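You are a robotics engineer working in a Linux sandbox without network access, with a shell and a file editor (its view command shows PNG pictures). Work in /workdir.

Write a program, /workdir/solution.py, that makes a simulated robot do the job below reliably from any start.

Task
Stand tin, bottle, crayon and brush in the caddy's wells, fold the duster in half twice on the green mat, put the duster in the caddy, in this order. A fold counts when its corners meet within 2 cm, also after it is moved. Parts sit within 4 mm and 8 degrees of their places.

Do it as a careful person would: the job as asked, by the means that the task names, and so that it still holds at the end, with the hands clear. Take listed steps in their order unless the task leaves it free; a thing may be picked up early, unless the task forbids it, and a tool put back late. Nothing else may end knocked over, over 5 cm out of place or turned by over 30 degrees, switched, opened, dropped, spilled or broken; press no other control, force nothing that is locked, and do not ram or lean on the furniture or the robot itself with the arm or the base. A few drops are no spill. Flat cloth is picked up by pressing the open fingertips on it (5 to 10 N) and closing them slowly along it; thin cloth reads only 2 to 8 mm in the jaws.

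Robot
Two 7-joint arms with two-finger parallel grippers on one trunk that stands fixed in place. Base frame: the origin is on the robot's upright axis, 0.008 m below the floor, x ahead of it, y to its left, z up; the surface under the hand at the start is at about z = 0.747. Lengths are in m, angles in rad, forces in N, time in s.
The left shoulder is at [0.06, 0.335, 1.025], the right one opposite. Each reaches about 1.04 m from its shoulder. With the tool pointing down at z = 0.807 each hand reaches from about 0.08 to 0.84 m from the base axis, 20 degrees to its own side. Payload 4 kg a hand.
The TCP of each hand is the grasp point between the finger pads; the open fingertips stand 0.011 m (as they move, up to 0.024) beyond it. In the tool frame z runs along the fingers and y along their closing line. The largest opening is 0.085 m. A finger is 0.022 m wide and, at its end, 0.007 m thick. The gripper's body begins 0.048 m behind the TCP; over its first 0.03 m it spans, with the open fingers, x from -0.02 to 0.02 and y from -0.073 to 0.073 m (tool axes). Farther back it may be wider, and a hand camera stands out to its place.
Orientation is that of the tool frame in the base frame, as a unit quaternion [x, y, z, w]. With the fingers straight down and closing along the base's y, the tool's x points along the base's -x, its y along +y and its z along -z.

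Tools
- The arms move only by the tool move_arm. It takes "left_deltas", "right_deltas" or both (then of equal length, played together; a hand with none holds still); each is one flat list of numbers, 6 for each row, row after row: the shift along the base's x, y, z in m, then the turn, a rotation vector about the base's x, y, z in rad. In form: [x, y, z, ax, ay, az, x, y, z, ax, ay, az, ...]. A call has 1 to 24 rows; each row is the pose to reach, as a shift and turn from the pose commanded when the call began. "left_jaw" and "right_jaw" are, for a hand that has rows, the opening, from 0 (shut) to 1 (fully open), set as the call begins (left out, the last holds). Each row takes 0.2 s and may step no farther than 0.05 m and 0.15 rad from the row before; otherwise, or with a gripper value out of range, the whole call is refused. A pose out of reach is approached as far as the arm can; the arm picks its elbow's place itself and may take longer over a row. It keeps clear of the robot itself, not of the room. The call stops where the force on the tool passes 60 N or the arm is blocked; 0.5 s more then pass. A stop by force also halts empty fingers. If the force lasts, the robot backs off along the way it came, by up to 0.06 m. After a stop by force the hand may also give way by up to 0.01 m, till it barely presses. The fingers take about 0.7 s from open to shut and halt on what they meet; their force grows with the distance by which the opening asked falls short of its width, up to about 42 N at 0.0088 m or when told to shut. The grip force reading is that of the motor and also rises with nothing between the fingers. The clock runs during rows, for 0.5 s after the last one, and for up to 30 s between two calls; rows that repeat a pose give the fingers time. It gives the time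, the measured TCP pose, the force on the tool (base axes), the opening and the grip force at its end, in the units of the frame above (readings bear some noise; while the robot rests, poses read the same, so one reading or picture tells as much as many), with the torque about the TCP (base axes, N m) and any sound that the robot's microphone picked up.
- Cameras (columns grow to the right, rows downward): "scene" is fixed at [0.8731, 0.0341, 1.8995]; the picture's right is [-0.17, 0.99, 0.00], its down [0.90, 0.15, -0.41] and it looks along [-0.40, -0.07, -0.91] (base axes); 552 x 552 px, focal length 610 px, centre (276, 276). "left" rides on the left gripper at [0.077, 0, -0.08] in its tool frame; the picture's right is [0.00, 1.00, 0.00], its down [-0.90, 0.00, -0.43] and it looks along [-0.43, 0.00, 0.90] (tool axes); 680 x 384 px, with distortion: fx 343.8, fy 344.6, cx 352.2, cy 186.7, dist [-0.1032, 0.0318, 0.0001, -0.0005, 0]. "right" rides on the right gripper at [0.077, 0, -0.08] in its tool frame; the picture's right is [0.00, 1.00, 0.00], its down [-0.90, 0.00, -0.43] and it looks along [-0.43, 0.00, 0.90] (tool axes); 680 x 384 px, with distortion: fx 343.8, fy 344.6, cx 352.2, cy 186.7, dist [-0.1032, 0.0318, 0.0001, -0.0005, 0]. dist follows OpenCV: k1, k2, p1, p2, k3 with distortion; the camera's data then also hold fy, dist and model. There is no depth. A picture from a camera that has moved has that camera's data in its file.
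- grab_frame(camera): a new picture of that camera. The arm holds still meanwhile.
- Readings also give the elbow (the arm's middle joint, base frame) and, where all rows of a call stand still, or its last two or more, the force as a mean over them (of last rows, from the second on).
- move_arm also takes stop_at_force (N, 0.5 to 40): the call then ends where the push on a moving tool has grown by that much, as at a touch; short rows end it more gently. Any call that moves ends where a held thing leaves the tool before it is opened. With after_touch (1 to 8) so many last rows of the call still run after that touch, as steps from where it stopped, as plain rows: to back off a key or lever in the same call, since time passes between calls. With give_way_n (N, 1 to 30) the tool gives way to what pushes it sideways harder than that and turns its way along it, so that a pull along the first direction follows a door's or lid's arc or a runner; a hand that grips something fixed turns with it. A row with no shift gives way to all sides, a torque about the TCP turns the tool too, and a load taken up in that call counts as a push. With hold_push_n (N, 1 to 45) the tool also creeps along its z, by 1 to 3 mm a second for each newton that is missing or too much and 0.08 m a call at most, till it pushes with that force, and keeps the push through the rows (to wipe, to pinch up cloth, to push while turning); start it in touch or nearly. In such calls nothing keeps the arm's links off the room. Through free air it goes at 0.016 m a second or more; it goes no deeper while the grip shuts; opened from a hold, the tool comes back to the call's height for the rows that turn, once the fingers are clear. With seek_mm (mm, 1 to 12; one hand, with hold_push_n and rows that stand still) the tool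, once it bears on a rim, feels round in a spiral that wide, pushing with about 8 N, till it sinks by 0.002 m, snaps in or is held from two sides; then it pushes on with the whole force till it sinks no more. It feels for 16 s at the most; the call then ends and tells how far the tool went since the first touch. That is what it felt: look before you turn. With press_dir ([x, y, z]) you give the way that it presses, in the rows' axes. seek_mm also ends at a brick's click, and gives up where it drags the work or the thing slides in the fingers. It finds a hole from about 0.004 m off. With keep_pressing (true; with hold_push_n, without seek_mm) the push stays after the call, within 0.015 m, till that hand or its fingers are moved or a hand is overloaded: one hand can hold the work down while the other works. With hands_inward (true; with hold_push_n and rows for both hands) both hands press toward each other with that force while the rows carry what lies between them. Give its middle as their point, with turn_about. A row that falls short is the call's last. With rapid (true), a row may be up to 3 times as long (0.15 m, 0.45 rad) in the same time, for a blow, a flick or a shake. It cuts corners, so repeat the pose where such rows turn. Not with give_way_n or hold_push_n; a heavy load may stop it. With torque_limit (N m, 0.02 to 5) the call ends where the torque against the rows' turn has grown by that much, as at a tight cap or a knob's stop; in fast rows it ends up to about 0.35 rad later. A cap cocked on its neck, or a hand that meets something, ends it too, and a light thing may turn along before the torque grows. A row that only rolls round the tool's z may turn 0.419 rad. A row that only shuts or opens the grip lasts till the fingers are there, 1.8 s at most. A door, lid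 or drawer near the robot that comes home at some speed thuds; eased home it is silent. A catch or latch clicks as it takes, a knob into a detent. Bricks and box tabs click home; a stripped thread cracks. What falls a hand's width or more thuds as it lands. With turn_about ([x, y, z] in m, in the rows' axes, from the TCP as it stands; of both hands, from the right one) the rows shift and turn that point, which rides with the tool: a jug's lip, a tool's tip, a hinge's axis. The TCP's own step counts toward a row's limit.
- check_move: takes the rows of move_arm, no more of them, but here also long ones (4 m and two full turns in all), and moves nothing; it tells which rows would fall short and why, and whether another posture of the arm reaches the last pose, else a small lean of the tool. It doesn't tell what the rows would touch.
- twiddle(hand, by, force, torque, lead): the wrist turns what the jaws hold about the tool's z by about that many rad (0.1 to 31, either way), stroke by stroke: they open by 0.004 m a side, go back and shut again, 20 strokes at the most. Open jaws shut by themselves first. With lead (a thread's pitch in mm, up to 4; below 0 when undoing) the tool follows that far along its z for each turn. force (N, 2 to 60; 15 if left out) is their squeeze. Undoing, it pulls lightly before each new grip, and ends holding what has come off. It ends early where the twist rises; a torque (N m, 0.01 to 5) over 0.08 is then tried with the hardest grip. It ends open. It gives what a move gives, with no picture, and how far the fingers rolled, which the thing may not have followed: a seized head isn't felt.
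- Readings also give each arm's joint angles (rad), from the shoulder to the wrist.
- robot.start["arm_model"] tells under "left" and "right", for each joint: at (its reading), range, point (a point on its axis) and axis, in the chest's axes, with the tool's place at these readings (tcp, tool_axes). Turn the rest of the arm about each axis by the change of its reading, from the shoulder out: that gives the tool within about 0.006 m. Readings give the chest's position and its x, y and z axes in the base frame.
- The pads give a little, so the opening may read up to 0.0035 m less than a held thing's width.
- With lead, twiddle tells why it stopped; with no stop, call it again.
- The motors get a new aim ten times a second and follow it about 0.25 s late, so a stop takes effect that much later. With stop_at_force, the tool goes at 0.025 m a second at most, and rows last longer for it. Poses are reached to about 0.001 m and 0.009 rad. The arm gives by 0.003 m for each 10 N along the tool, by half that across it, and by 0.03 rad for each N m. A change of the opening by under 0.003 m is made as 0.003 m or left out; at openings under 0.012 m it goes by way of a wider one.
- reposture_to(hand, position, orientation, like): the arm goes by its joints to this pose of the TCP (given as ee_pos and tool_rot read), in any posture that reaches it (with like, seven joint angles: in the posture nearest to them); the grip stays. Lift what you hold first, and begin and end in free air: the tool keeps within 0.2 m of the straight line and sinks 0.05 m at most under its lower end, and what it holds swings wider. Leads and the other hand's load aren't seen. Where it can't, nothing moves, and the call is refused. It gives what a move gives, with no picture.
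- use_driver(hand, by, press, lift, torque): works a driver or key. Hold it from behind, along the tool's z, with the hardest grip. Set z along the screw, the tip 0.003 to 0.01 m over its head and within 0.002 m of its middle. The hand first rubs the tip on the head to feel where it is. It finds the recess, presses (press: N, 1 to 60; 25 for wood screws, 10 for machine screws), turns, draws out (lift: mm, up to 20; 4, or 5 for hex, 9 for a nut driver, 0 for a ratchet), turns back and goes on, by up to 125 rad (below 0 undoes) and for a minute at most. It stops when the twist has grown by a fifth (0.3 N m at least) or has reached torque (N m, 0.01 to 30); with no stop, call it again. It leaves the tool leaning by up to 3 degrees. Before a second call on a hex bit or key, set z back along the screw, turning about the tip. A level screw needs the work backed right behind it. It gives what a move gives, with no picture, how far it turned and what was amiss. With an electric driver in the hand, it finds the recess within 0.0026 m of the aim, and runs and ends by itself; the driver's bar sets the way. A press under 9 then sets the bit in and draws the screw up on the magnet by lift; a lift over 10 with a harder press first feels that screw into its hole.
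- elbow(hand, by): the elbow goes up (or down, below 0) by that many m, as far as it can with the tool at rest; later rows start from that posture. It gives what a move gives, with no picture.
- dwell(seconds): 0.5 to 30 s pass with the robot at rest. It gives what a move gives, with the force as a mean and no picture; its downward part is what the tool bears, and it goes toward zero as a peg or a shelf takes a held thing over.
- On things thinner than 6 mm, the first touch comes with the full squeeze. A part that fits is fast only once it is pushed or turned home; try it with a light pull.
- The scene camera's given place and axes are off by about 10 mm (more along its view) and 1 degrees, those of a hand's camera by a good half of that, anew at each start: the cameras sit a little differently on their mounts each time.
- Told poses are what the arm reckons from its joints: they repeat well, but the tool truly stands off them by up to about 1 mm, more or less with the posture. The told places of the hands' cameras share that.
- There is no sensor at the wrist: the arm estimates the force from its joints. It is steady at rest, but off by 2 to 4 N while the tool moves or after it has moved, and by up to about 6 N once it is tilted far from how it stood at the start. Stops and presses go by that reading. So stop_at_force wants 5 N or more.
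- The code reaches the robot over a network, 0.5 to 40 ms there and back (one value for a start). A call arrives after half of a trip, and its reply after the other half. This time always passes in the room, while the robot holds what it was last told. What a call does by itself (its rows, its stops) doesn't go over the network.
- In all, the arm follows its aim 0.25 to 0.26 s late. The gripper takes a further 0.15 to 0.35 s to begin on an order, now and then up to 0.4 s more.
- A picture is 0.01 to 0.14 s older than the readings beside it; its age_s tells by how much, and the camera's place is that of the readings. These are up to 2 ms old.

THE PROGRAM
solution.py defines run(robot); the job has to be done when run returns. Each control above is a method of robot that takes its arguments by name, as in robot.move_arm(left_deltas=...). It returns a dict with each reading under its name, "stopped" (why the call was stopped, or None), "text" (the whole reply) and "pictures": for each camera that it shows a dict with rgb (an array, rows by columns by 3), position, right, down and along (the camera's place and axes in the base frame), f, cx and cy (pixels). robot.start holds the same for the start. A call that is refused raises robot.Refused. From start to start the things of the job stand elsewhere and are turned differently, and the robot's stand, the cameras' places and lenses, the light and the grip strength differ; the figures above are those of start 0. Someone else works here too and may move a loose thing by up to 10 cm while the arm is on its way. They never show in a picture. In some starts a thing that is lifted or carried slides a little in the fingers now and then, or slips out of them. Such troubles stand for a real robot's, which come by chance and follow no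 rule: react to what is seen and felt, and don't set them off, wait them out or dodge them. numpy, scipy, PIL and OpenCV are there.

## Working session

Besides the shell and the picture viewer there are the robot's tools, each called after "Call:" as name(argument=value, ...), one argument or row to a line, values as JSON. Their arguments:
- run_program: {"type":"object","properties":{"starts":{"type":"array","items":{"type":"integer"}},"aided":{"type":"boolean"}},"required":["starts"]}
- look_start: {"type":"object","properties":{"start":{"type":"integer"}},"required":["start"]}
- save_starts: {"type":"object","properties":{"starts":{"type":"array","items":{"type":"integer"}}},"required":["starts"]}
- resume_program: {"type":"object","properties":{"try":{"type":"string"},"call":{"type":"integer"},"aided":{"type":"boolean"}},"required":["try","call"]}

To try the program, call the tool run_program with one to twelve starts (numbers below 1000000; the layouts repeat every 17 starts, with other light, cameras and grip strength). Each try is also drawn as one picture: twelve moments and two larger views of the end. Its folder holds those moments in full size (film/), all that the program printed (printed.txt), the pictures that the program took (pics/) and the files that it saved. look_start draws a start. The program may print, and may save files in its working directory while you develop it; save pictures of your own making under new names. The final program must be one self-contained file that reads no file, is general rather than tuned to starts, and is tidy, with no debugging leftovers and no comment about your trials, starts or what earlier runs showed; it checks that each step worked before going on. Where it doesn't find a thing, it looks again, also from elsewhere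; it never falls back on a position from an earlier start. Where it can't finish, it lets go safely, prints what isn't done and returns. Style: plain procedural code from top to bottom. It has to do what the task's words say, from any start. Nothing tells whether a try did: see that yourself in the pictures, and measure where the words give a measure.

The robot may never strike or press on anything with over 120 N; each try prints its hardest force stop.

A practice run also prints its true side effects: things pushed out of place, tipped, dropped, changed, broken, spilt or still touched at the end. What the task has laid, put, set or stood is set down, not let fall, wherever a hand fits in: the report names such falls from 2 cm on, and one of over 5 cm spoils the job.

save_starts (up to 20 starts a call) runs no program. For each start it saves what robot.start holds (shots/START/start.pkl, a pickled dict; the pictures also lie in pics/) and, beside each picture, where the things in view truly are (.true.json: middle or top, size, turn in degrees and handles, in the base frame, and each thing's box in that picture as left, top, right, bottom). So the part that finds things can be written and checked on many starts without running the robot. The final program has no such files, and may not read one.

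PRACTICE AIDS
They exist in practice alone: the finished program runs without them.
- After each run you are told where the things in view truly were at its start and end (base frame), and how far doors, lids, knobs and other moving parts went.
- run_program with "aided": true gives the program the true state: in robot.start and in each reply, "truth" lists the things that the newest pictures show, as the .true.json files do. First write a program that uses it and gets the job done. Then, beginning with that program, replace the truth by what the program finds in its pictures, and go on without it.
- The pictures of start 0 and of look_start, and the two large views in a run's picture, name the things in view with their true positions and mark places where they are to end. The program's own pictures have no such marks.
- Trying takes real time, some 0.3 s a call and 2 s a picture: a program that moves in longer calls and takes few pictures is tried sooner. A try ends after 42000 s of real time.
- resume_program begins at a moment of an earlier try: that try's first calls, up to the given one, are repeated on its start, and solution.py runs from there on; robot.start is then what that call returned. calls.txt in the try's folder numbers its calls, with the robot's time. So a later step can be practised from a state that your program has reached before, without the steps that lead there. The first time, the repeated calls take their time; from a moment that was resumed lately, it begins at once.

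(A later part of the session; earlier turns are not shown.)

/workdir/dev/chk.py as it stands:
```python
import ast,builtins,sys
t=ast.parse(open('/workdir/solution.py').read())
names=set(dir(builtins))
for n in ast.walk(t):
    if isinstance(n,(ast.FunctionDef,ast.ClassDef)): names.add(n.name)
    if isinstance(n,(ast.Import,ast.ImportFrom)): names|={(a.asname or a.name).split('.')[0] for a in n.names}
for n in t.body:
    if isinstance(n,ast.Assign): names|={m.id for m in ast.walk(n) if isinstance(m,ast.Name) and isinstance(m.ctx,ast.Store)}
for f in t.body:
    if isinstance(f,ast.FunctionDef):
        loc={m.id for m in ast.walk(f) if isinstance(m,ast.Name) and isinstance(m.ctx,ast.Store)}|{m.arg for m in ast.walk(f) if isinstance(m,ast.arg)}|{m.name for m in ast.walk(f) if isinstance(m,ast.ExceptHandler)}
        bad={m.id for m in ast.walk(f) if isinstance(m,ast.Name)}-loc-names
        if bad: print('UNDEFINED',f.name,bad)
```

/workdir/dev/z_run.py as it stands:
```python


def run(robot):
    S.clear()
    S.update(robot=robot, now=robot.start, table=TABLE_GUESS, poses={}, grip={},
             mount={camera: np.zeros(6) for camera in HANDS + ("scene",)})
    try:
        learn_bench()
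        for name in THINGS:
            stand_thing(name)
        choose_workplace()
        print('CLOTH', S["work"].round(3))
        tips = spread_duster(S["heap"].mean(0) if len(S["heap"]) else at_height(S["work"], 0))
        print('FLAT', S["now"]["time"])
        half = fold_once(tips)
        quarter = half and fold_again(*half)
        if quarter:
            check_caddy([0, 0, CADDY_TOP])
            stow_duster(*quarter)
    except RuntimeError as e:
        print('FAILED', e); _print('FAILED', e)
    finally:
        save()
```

View /workdir/dev/t.png

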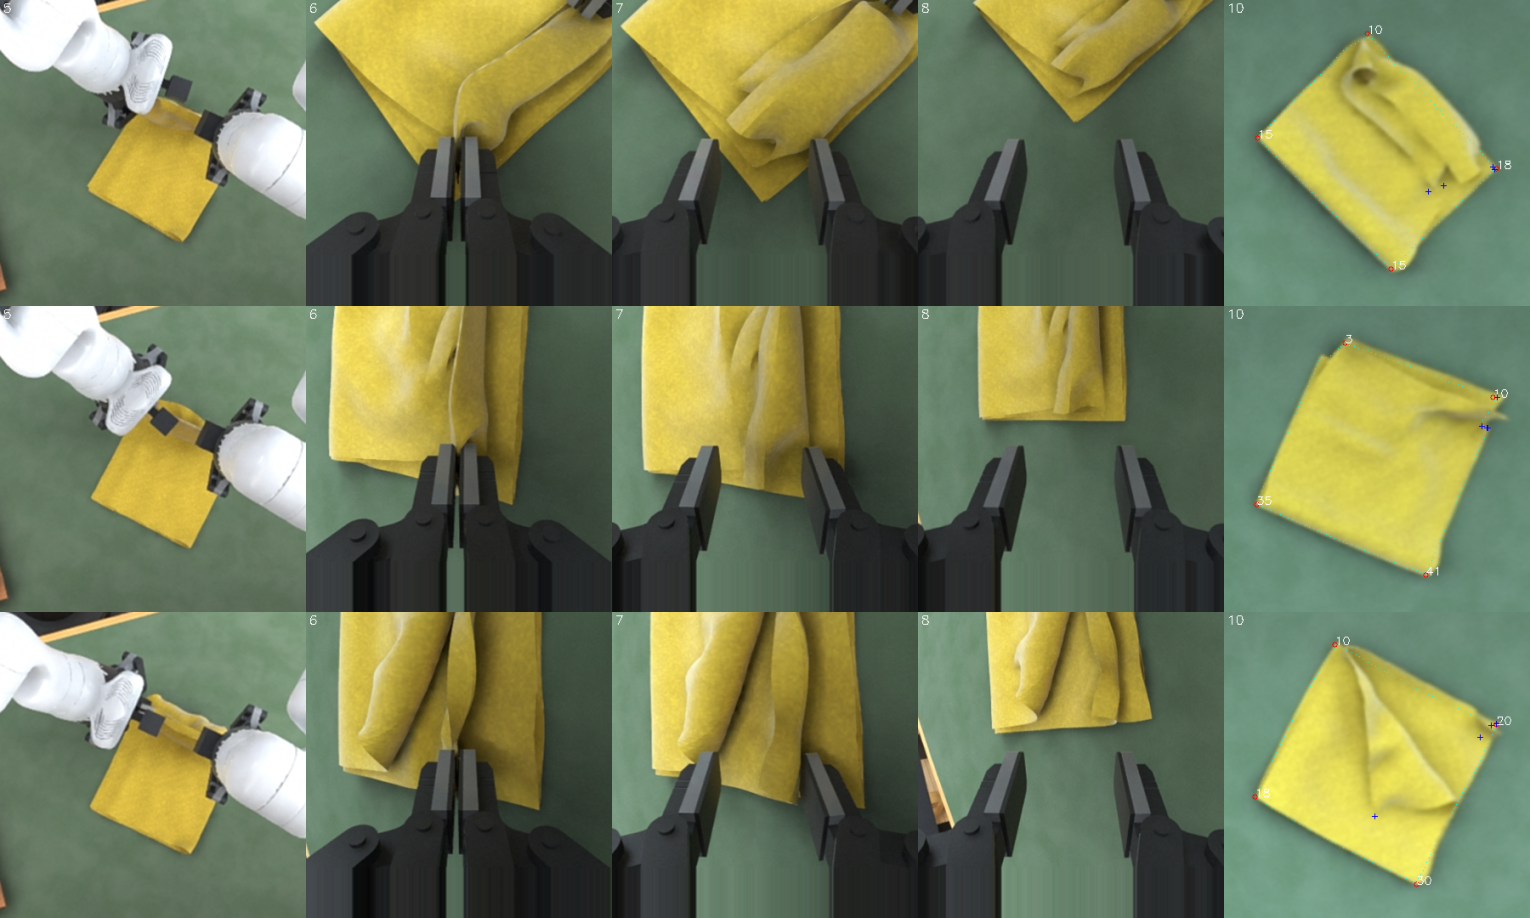

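```bash
cd /workdir/dev; ls -la; wc -l *.py; cat mk.sh; cat a_motion.py
```

```text
total 106068
drwxr-xr-x 4 agent agent     4096 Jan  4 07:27 .
drwxr-xr-x 8 agent agent     4096 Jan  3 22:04 ..
-rw-r--r-- 1 agent agent    11465 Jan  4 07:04 a_motion.py
-rw-r--r-- 1 agent agent    14745 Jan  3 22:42 b_vision.py
-rw-r--r-- 1 agent agent    10340 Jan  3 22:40 c_things.py
-rw-r--r-- 1 agent agent     2076 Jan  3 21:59 cal.pkl
-rw-r--r-- 1 agent agent      839 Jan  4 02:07 chk.py
drwxr-xr-x 2 agent agent     4096 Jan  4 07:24 count
-rw-r--r-- 1 agent agent    21179 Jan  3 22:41 d_stand.py
-rw-r--r-- 1 agent agent     2271 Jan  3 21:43 e1.py
-rw-r--r-- 1 agent agent      902 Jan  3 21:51 e2.py
-rw-r--r-- 1 agent agent     1498 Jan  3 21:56 e3.py
-rw-r--r-- 1 agent agent     6750 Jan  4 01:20 e_sight.py
-rw-r--r-- 1 agent agent     1243 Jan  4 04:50 f1.py
-rw-r--r-- 1 agent agent     8633 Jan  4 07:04 f_cloth.py
-rw-r--r-- 1 agent agent     1056 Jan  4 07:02 fan.py
-rw-r--r-- 1 agent agent    13165 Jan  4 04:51 g_spread.py
-rw-r--r-- 1 agent agent     8180 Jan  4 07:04 h_fold.py
-rw-r--r-- 1 agent agent 99292111 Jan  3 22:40 held.pkl
-rwxr-xr-x 1 agent agent      290 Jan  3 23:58 l.sh
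-rwxr-xr-x 1 agent agent      201 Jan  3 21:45 last.sh
-rw-r--r-- 1 agent agent  1962197 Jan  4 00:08 m0.png
-rw-r--r-- 1 agent agent  2781468 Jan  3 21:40 m1.png
-rw-r--r-- 1 agent agent  2535658 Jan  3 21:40 m2.png
-rw-r--r-- 1 agent agent      760 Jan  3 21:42 meas.py
-rwxr-xr-x 1 agent agent      186 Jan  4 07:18 mk.sh
-rw-r--r-- 1 agent agent      401 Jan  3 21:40 mont.py
-rw-r--r-- 1 agent agent     1224 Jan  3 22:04 off.py
-rw-r--r-- 1 agent agent    13656 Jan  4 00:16 old_f_spread.txt
-rw-r--r-- 1 agent agent    13165 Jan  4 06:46 old_g_spread.txt
-rw-r--r-- 1 agent agent     7921 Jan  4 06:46 old_h_fold.txt
-rwxr-xr-x 1 agent agent      261 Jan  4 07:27 r.sh
drwxr-xr-x 2 agent agent     4096 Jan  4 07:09 rp
-rw-r--r-- 1 agent agent      440 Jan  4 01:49 rp.py
-rw-r--r-- 1 agent agent      705 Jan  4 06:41 s.py
-rw-r--r-- 1 agent agent      408 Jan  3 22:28 sub.py
-rw-r--r-- 1 agent agent  1686754 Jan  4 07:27 t.png
-rw-r--r-- 1 agent agent     1669 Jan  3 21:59 t1.py
-rw-r--r-- 1 agent agent     2278 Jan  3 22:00 t2.py
-rw-r--r-- 1 agent agent      969 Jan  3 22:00 t3.py
-rw-r--r-- 1 agent agent     1407 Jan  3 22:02 t4.py
-rw-r--r-- 1 agent agent      208 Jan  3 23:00 t5.py
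-rw-r--r-- 1 agent agent     2540 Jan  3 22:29 t6.py
-rw-r--r-- 1 agent agent     1073 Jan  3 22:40 t7.py
-rw-r--r-- 1 agent agent     1016 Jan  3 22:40 t8.py
-rw-r--r-- 1 agent agent     1162 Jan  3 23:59 t9.py
-rw-r--r-- 1 agent agent      589 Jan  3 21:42 tile.py
-rwxr-xr-x 1 agent agent      612 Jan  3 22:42 v.sh
-rw-r--r-- 1 agent agent     1277 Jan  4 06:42 v2.py
-rwxr-xr-x 1 agent agent      874 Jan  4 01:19 w.sh
-rw-r--r-- 1 agent agent     5391 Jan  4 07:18 x_dbg.py
-rw-r--r-- 1 agent agent     2501 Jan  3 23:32 y1.py
-rw-r--r-- 1 agent agent      481 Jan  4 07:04 y2.py
-rw-r--r-- 1 agent agent     1397 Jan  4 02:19 y3.py
-rw-r--r-- 1 agent agent     1968 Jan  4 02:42 y4.py
-rw-r--r-- 1 agent agent     2061 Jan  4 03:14 y5.py
-rw-r--r-- 1 agent agent     1487 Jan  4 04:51 y6.py
-rw-r--r-- 1 agent agent     2578 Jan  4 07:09 y7.py
-rw-r--r-- 1 agent agent     2960 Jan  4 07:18 y8.py
-rw-r--r-- 1 agent agent      761 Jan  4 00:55 z_run.py
-rw-r--r-- 1 agent agent      898 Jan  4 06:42 zoom.py
   267 a_motion.py
   279 b_vision.py
   188 c_things.py
    13 chk.py
   401 d_stand.py
    33 e1.py
    19 e2.py
    26 e3.py
   115 e_sight.py
    19 f1.py
   156 f_cloth.py
    18 fan.py
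   237 g_spread.py
   136 h_fold.py
    16 meas.py
     7 mont.py
    20 off.py
     8 rp.py
    14 s.py
     7 sub.py
    30 t1.py
    35 t2.py
    13 t3.py
    20 t4.py
     5 t5.py
    51 t6.py
    16 t7.py
    18 t8.py
    19 t9.py
    11 tile.py
    16 v2.py
    81 x_dbg.py
    42 y1.py
    16 y2.py
    25 y3.py
    35 y4.py
    35 y5.py
    34 y6.py
    42 y7.py
    49 y8.py
    23 z_run.py
    14 zoom.py
  2609 total
#!/bin/bash
cd /workdir; rm -rf dev/count; mkdir dev/count; cat dev/[a-h]_*.py dev/x_dbg.py ${1:-dev/z_run.py} > solution.py; python3 -m py_compile solution.py; python3 dev/chk.py; date
import cv2
import numpy as np
from scipy import ndimage
from scipy.optimize import least_squares
from scipy.spatial.transform import Rotation

HANDS = ("left", "right")
SHOULDER = {"left": np.array([0.06, 0.335, 1.025]), "right": np.array([0.06, -0.335, 1.025])}
SENSE = {"left": -1.0, "right": 1.0}
UP = np.array([0.0, 0.0, 1.0])
JAW = 0.085
UPPER_ARM, FOREARM, WRIST_BACK = 0.4208, 0.3143, 0.3095

TABLE_GUESS = 0.745
MAT_HALF = np.array([0.338, 0.42])
CADDY_HALF = np.array([0.114, 0.147])
CADDY_TOP, WELL_FLOOR, TRAY_FLOOR = 0.026, 0.012, 0.005
TRAY, TRAY_HALF = np.array([0.0, -0.033, 0.0]), 0.108
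WELL_ROW = 0.114
SIDE = 0.314
PINCH = 0.044
PRESS = dict(hold_push_n=7, press_dir=[0, 0, -1])

# well: its place along the caddy's row; rim: that well's outline; core: half the rectangle that the
# profile is swept round; profile: (height, radius, colour of the band that begins there), from the foot up.
THINGS = {
    "tin": dict(well=-0.0797, rim=(0, 0, 0.025), core=(0, 0), profile=[
        (0, 0.0224, "metal"), (0.003, 0.0241, "yellow"), (0.0178, 0.0239, "metal"), (0.0285, 0.0238, "metal")]),
    "bottle": dict(well=-0.0177, rim=(0, 0, 0.018), core=(0, 0), profile=[
        (0, 0.0168, "brown"), (0.0174, 0.0173, "white"), (0.0438, 0.0172, "brown"), (0.052, 0.0166, "brown"),
        (0.062, 0.0075, "brown"), (0.066, 0.010, "black"), (0.078, 0.010, "grey")]),
    "crayon": dict(well=0.0343, rim=(0, 0, 0.010), core=(0, 0), profile=[
        (0, 0.009, "orange"), (0.0169, 0.0093, "white"), (0.0414, 0.0092, "orange"), (0.057, 0.009, "orange"), (0.066, 0.0036, "orange")]),
    "brush": dict(well=0.0903, rim=(0.013, 0.026, 0), core=(0.022, 0.009), profile=[
        (0, 0.0006, "black"), (0.0173, 0.003, "tan"), (0.032, 0.003, "tan")]),
}

S = {}


def unit(v):
    v = np.asarray(v, float)
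    return v / (np.linalg.norm(v, axis=-1, keepdims=True) + 1e-12)


def heading(angle):
    return np.array([np.cos(angle), np.sin(angle), 0.0])


def bearing(v):
    return float(np.arctan2(v[1], v[0]))


def wrap(angle, period=2 * np.pi):
    return (angle + period / 2) % period - period / 2


def turn(vector):
    return Rotation.from_rotvec(vector).as_matrix()


def at_height(point, height):
    return np.array([point[0], point[1], S["table"] + height])


def tool_axes(yaw, lean=0.0, roll=0.0):
    """Tool pointing down with its camera on the side `yaw`; `lean` swings the fingertips to that side."""
    return turn([0, 0, yaw]) @ turn([0, -lean, 0]) @ turn([roll, 0, 0]) @ np.diag([1.0, -1.0, -1.0])


def tip_reach(width):
    """How far the fingertips stand beyond the TCP at this opening."""
    return np.sqrt(0.0575 ** 2 - (width / 2 - 0.0055) ** 2) - 0.033


def tool_pose(hand):
    return np.array(S["now"][hand + "_ee_pos"]), Rotation.from_quat(S["now"][hand + "_tool_rot"]).as_matrix()


def opening(hand):
    return S["now"][hand + "_gripper_width"]


def split_turn(axes):
    """The yaw of the tool and the swing that takes it out of the vertical."""
    swing = np.cross(-UP, axes[:, 2])
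    swing = unit(swing) * np.arctan2(np.linalg.norm(swing), -axes[2, 2])
    return bearing(turn(-swing) @ axes[:, 0]), swing


def wrist_yaw(hand):
    """The tool's yaw, counted on through the turns that the last joint has made."""
    yaw = split_turn(tool_pose(hand)[1])[0]
    joints = S["now"][hand + "_joint angles"]
    rough = bearing(tool_pose(hand)[0] - SHOULDER[hand]) + SENSE[hand] * (joints[6] + 0.25)
    return rough + wrap(yaw - rough)


def is_at(hand, place, axes):
    now, held = tool_pose(hand)
    return np.linalg.norm(now - place) < 0.008 and np.abs(held - axes).max() < 0.05


def waymarks(hand, path):
    """The hand's pose and those of the path as (x, y, z, yaw, swing), the yaw taking the way round that the wrist allows."""
    place, axes = tool_pose(hand)
    marks = [np.r_[place, wrist_yaw(hand), split_turn(axes)[1]]]
    for place, axes in path:
        yaw, swing = split_turn(axes)
        middle = bearing(place - SHOULDER[hand]) + SENSE[hand] * 0.25
        change = wrap(yaw - marks[-1][3])
        marks.append(np.r_[place, marks[-1][3] + change if abs(change) < 0.3 else middle + wrap(yaw - middle), swing])
    return marks


def pose_at(mark):
    return mark[:3], turn(mark[4:]) @ tool_axes(mark[3])


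def move(speed=0.2, jaws=None, wait=0, **named):
    """Take each named hand through its list of (position, axes); other names go to move_arm as they are.

    Tells whether the hands got there."""
    paths = {hand: named.pop(hand) for hand in HANDS if hand in named}
    begin = {hand: tool_pose(hand) for hand in paths}
    keys = {hand: waymarks(hand, path) for hand, path in paths.items()}
    rows = {hand: [] for hand in paths}
    for leg in range(len(next(iter(paths.values())))):
        steps = {hand: keys[hand][leg + 1] - keys[hand][leg] for hand in paths}
        count = max(max(np.linalg.norm(d[:3]) / (0.2 * speed), (abs(d[3]) + np.linalg.norm(d[4:])) / 0.14) for d in steps.values())
        count = max(1, int(np.ceil(count)))
        for hand in paths:
            rows[hand] += [keys[hand][leg] + steps[hand] * i / count for i in range(1, count + 1)]
    for hand in paths:
        rows[hand] += [keys[hand][-1]] * wait
        rows[hand] = [pose_at(mark) for mark in rows[hand]]
    for first in range(0, len(rows[hand]), 24):
        call = dict(named)
        for hand in paths:
            part = rows[hand][first:first + 24]
            call[hand + "_deltas"] = [float(v) for place, axes in part for v in
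                                      np.r_[place - begin[hand][0], Rotation.from_matrix(axes @ begin[hand][1].T).as_rotvec()]]
            begin[hand] = part[-1]
            if jaws and hand in jaws:
                call[hand + "_jaw"] = float(np.clip(jaws[hand] / JAW, 0, 1))
        S["now"] = S["robot"].move_arm(**call)
        trace(paths)  # DBG
        pressing = "hold_push_n" in named
        if S["now"]["stopped"] or not (pressing or all(is_at(hand, *begin[hand]) for hand in paths)):
            [say('  !stop' if S["now"]["stopped"] else '  !short %s' % begin[hand][0].round(3), hand) for hand in paths if (sys._getframe(1).f_code.co_name != 'pinch' if not S["now"]["stopped"] else 'as was asked' not in S["now"]["stopped"])]  # DBG
            return False
    return True


def go(hand, place, axes, width=None, **options):
    return move(jaws=None if width is None else {hand: width}, **{hand: [(place, axes)]}, **options)


def shift(hand, by, **options):
    place, axes = tool_pose(hand)
    return go(hand, place + by, axes, **options)


def set_jaw(hand, width, wait=4, **options):
    return shift(hand, 0.0, width=width, wait=wait, **options)


def arm_angles(hand, place, axes):
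    """The elbow's bend and the wrist's roll, bend and twist at this tool pose, with the elbow up."""
    to_wrist = place - WRIST_BACK * axes[:, 2] - SHOULDER[hand]
    length, out = np.linalg.norm(to_wrist), bearing(to_wrist)
    elbow = np.arccos(np.clip((length ** 2 - UPPER_ARM ** 2 - FOREARM ** 2) / (2 * UPPER_ARM * FOREARM), -1, 1))
    slope = np.arcsin(to_wrist[2] / length) - np.arcsin(UPPER_ARM * np.sin(elbow) / length)
    forearm, side = np.cos(slope) * heading(out) + np.sin(slope) * UP, heading(out + np.pi / 2)
    hinge = unit(np.cross(forearm, axes[:, 2]))
    return (elbow, np.arctan2(np.cross(side, hinge) @ forearm, side @ hinge), np.arccos(forearm @ axes[:, 2]),
            np.arctan2(axes[:, 0] @ hinge, axes[:, 0] @ np.cross(axes[:, 2], hinge)))


def in_reach(hand, place, axes):
    """Whether the arm gets there with its elbow bent and its wrist bent down, off the stops."""
    elbow, roll, bend, _ = arm_angles(hand, place, axes)
    return 0.47 < elbow < 2.3 and abs(roll) < 1.7 and 0.25 < bend < 1.8


def outward(hand, place, lean):
    """The swing that leans the fingertips away from this hand's shoulder."""
    return turn(lean * np.cross(heading(bearing(place - SHOULDER[hand])), UP))


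def reaching(hand, place, axes):
    """These axes, leaned outward or inward as little as lets the arm reach the place."""
    leaned = [outward(hand, place, lean) @ axes for lean in sorted(np.arange(-8, 18) * 0.05, key=abs)]
    return next((each for each in leaned if in_reach(hand, place, each)), axes)


def viewpoint(hand, target, distance, yaw=None, lean=0.0):
    """A tool pose from which the hand's camera sees the target clear of the fingers."""
    yaw = bearing(target - SHOULDER[hand]) if yaw is None else yaw
    for more in sorted(np.arange(-6, 18) * 0.05, key=lambda each: abs(each - lean) + (each > 0.84)):
        axes = outward(hand, target, more) @ tool_axes(yaw)
        place = target - axes @ (np.array([0.077, 0, -0.08]) + distance * unit([-0.33, 0, 0.944]))
        place[2] = max(place[2], S["table"] + 0.135)
        if in_reach(hand, place, axes):
            break
    return place, axes


def is_cramped(hand):
    """Whether the arm has drifted into a posture with its elbow down or its wrist bent over."""
    joints = S["now"][hand + "_joint angles"]
    return joints[5] < 0.1 or max(abs(joints[2]), abs(joints[4])) > 1.9


def reposture(hand, place, axes):
    """Go to a pose by the joints, into the posture with the elbow up and the wrist bent down."""
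    out = bearing(place - SHOULDER[hand])
    like = [SENSE[hand] * out, 0.8, 0.0, 1.2, 0.0, 1.1, SENSE[hand] * wrap(split_turn(axes)[0] - out) - 0.25]
    try:
        S["now"] = S["robot"].reposture_to(hand=hand, position=place.tolist(), like=like,
                                           orientation=Rotation.from_matrix(axes).as_quat().tolist())
        say('  !reposture', hand)  # DBG
    except S["robot"].Refused:
        pass


def travel(hand, place, axes, width=None):
    """Take an empty hand to a pose by a way over all that stands on the mat."""
    now, held = tool_pose(hand)
    clear = S["table"] + 0.135
    if now[2] < clear - 0.005:
        go(hand, at_height(now, 0.135), reaching(hand, at_height(now, 0.135), held))
    over = np.array([place[0], place[1], max(place[2], clear)])
    if is_cramped(hand) or not go(hand, over, axes, width, speed=0.24, wait=1) and not S["now"]["stopped"]:
        reposture(hand, over + 0.04 * UP, axes)
        return go(hand, place, axes, width, wait=1)
    return is_at(hand, place, axes) or go(hand, place, axes, wait=1)


def travel_both(poses, width):
    """Take both empty hands to their poses at once, so that neither stands in the other's way."""
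    low = {hand: at_height(tool_pose(hand)[0], 0.135) for hand in HANDS if tool_pose(hand)[0][2] < S["table"] + 0.13}
    if low:
        move(**{hand: [(place, reaching(hand, place, tool_pose(hand)[1]))] for hand, place in low.items()})
    if any(map(is_cramped, HANDS)) or not move(speed=0.24, jaws={hand: width for hand in HANDS}, wait=1, **{hand: [poses[hand]] for hand in HANDS}):
        park("left")
        for hand in HANDS[::-1]:
            travel(hand, *poses[hand], width)


def settle(hand, place, axes):
    """Bring the hand to a pose close by as exactly as it reads."""
    for _ in range(3):
        go(hand, place, axes, speed=0.08, wait=2)
        if np.linalg.norm((tool_pose(hand)[0] - place)[:2]) < 0.0004:
            break


def park(hand):
    """Put a hand out of the other's way."""
    place, axes = at_height([0.30, -0.56 * SENSE[hand]], 0.32), tool_axes(0.0)
    if not is_at(hand, place, axes):
        travel(hand, place, axes, JAW)


def other_hand(hand):
    return HANDS[hand == "left"]
```

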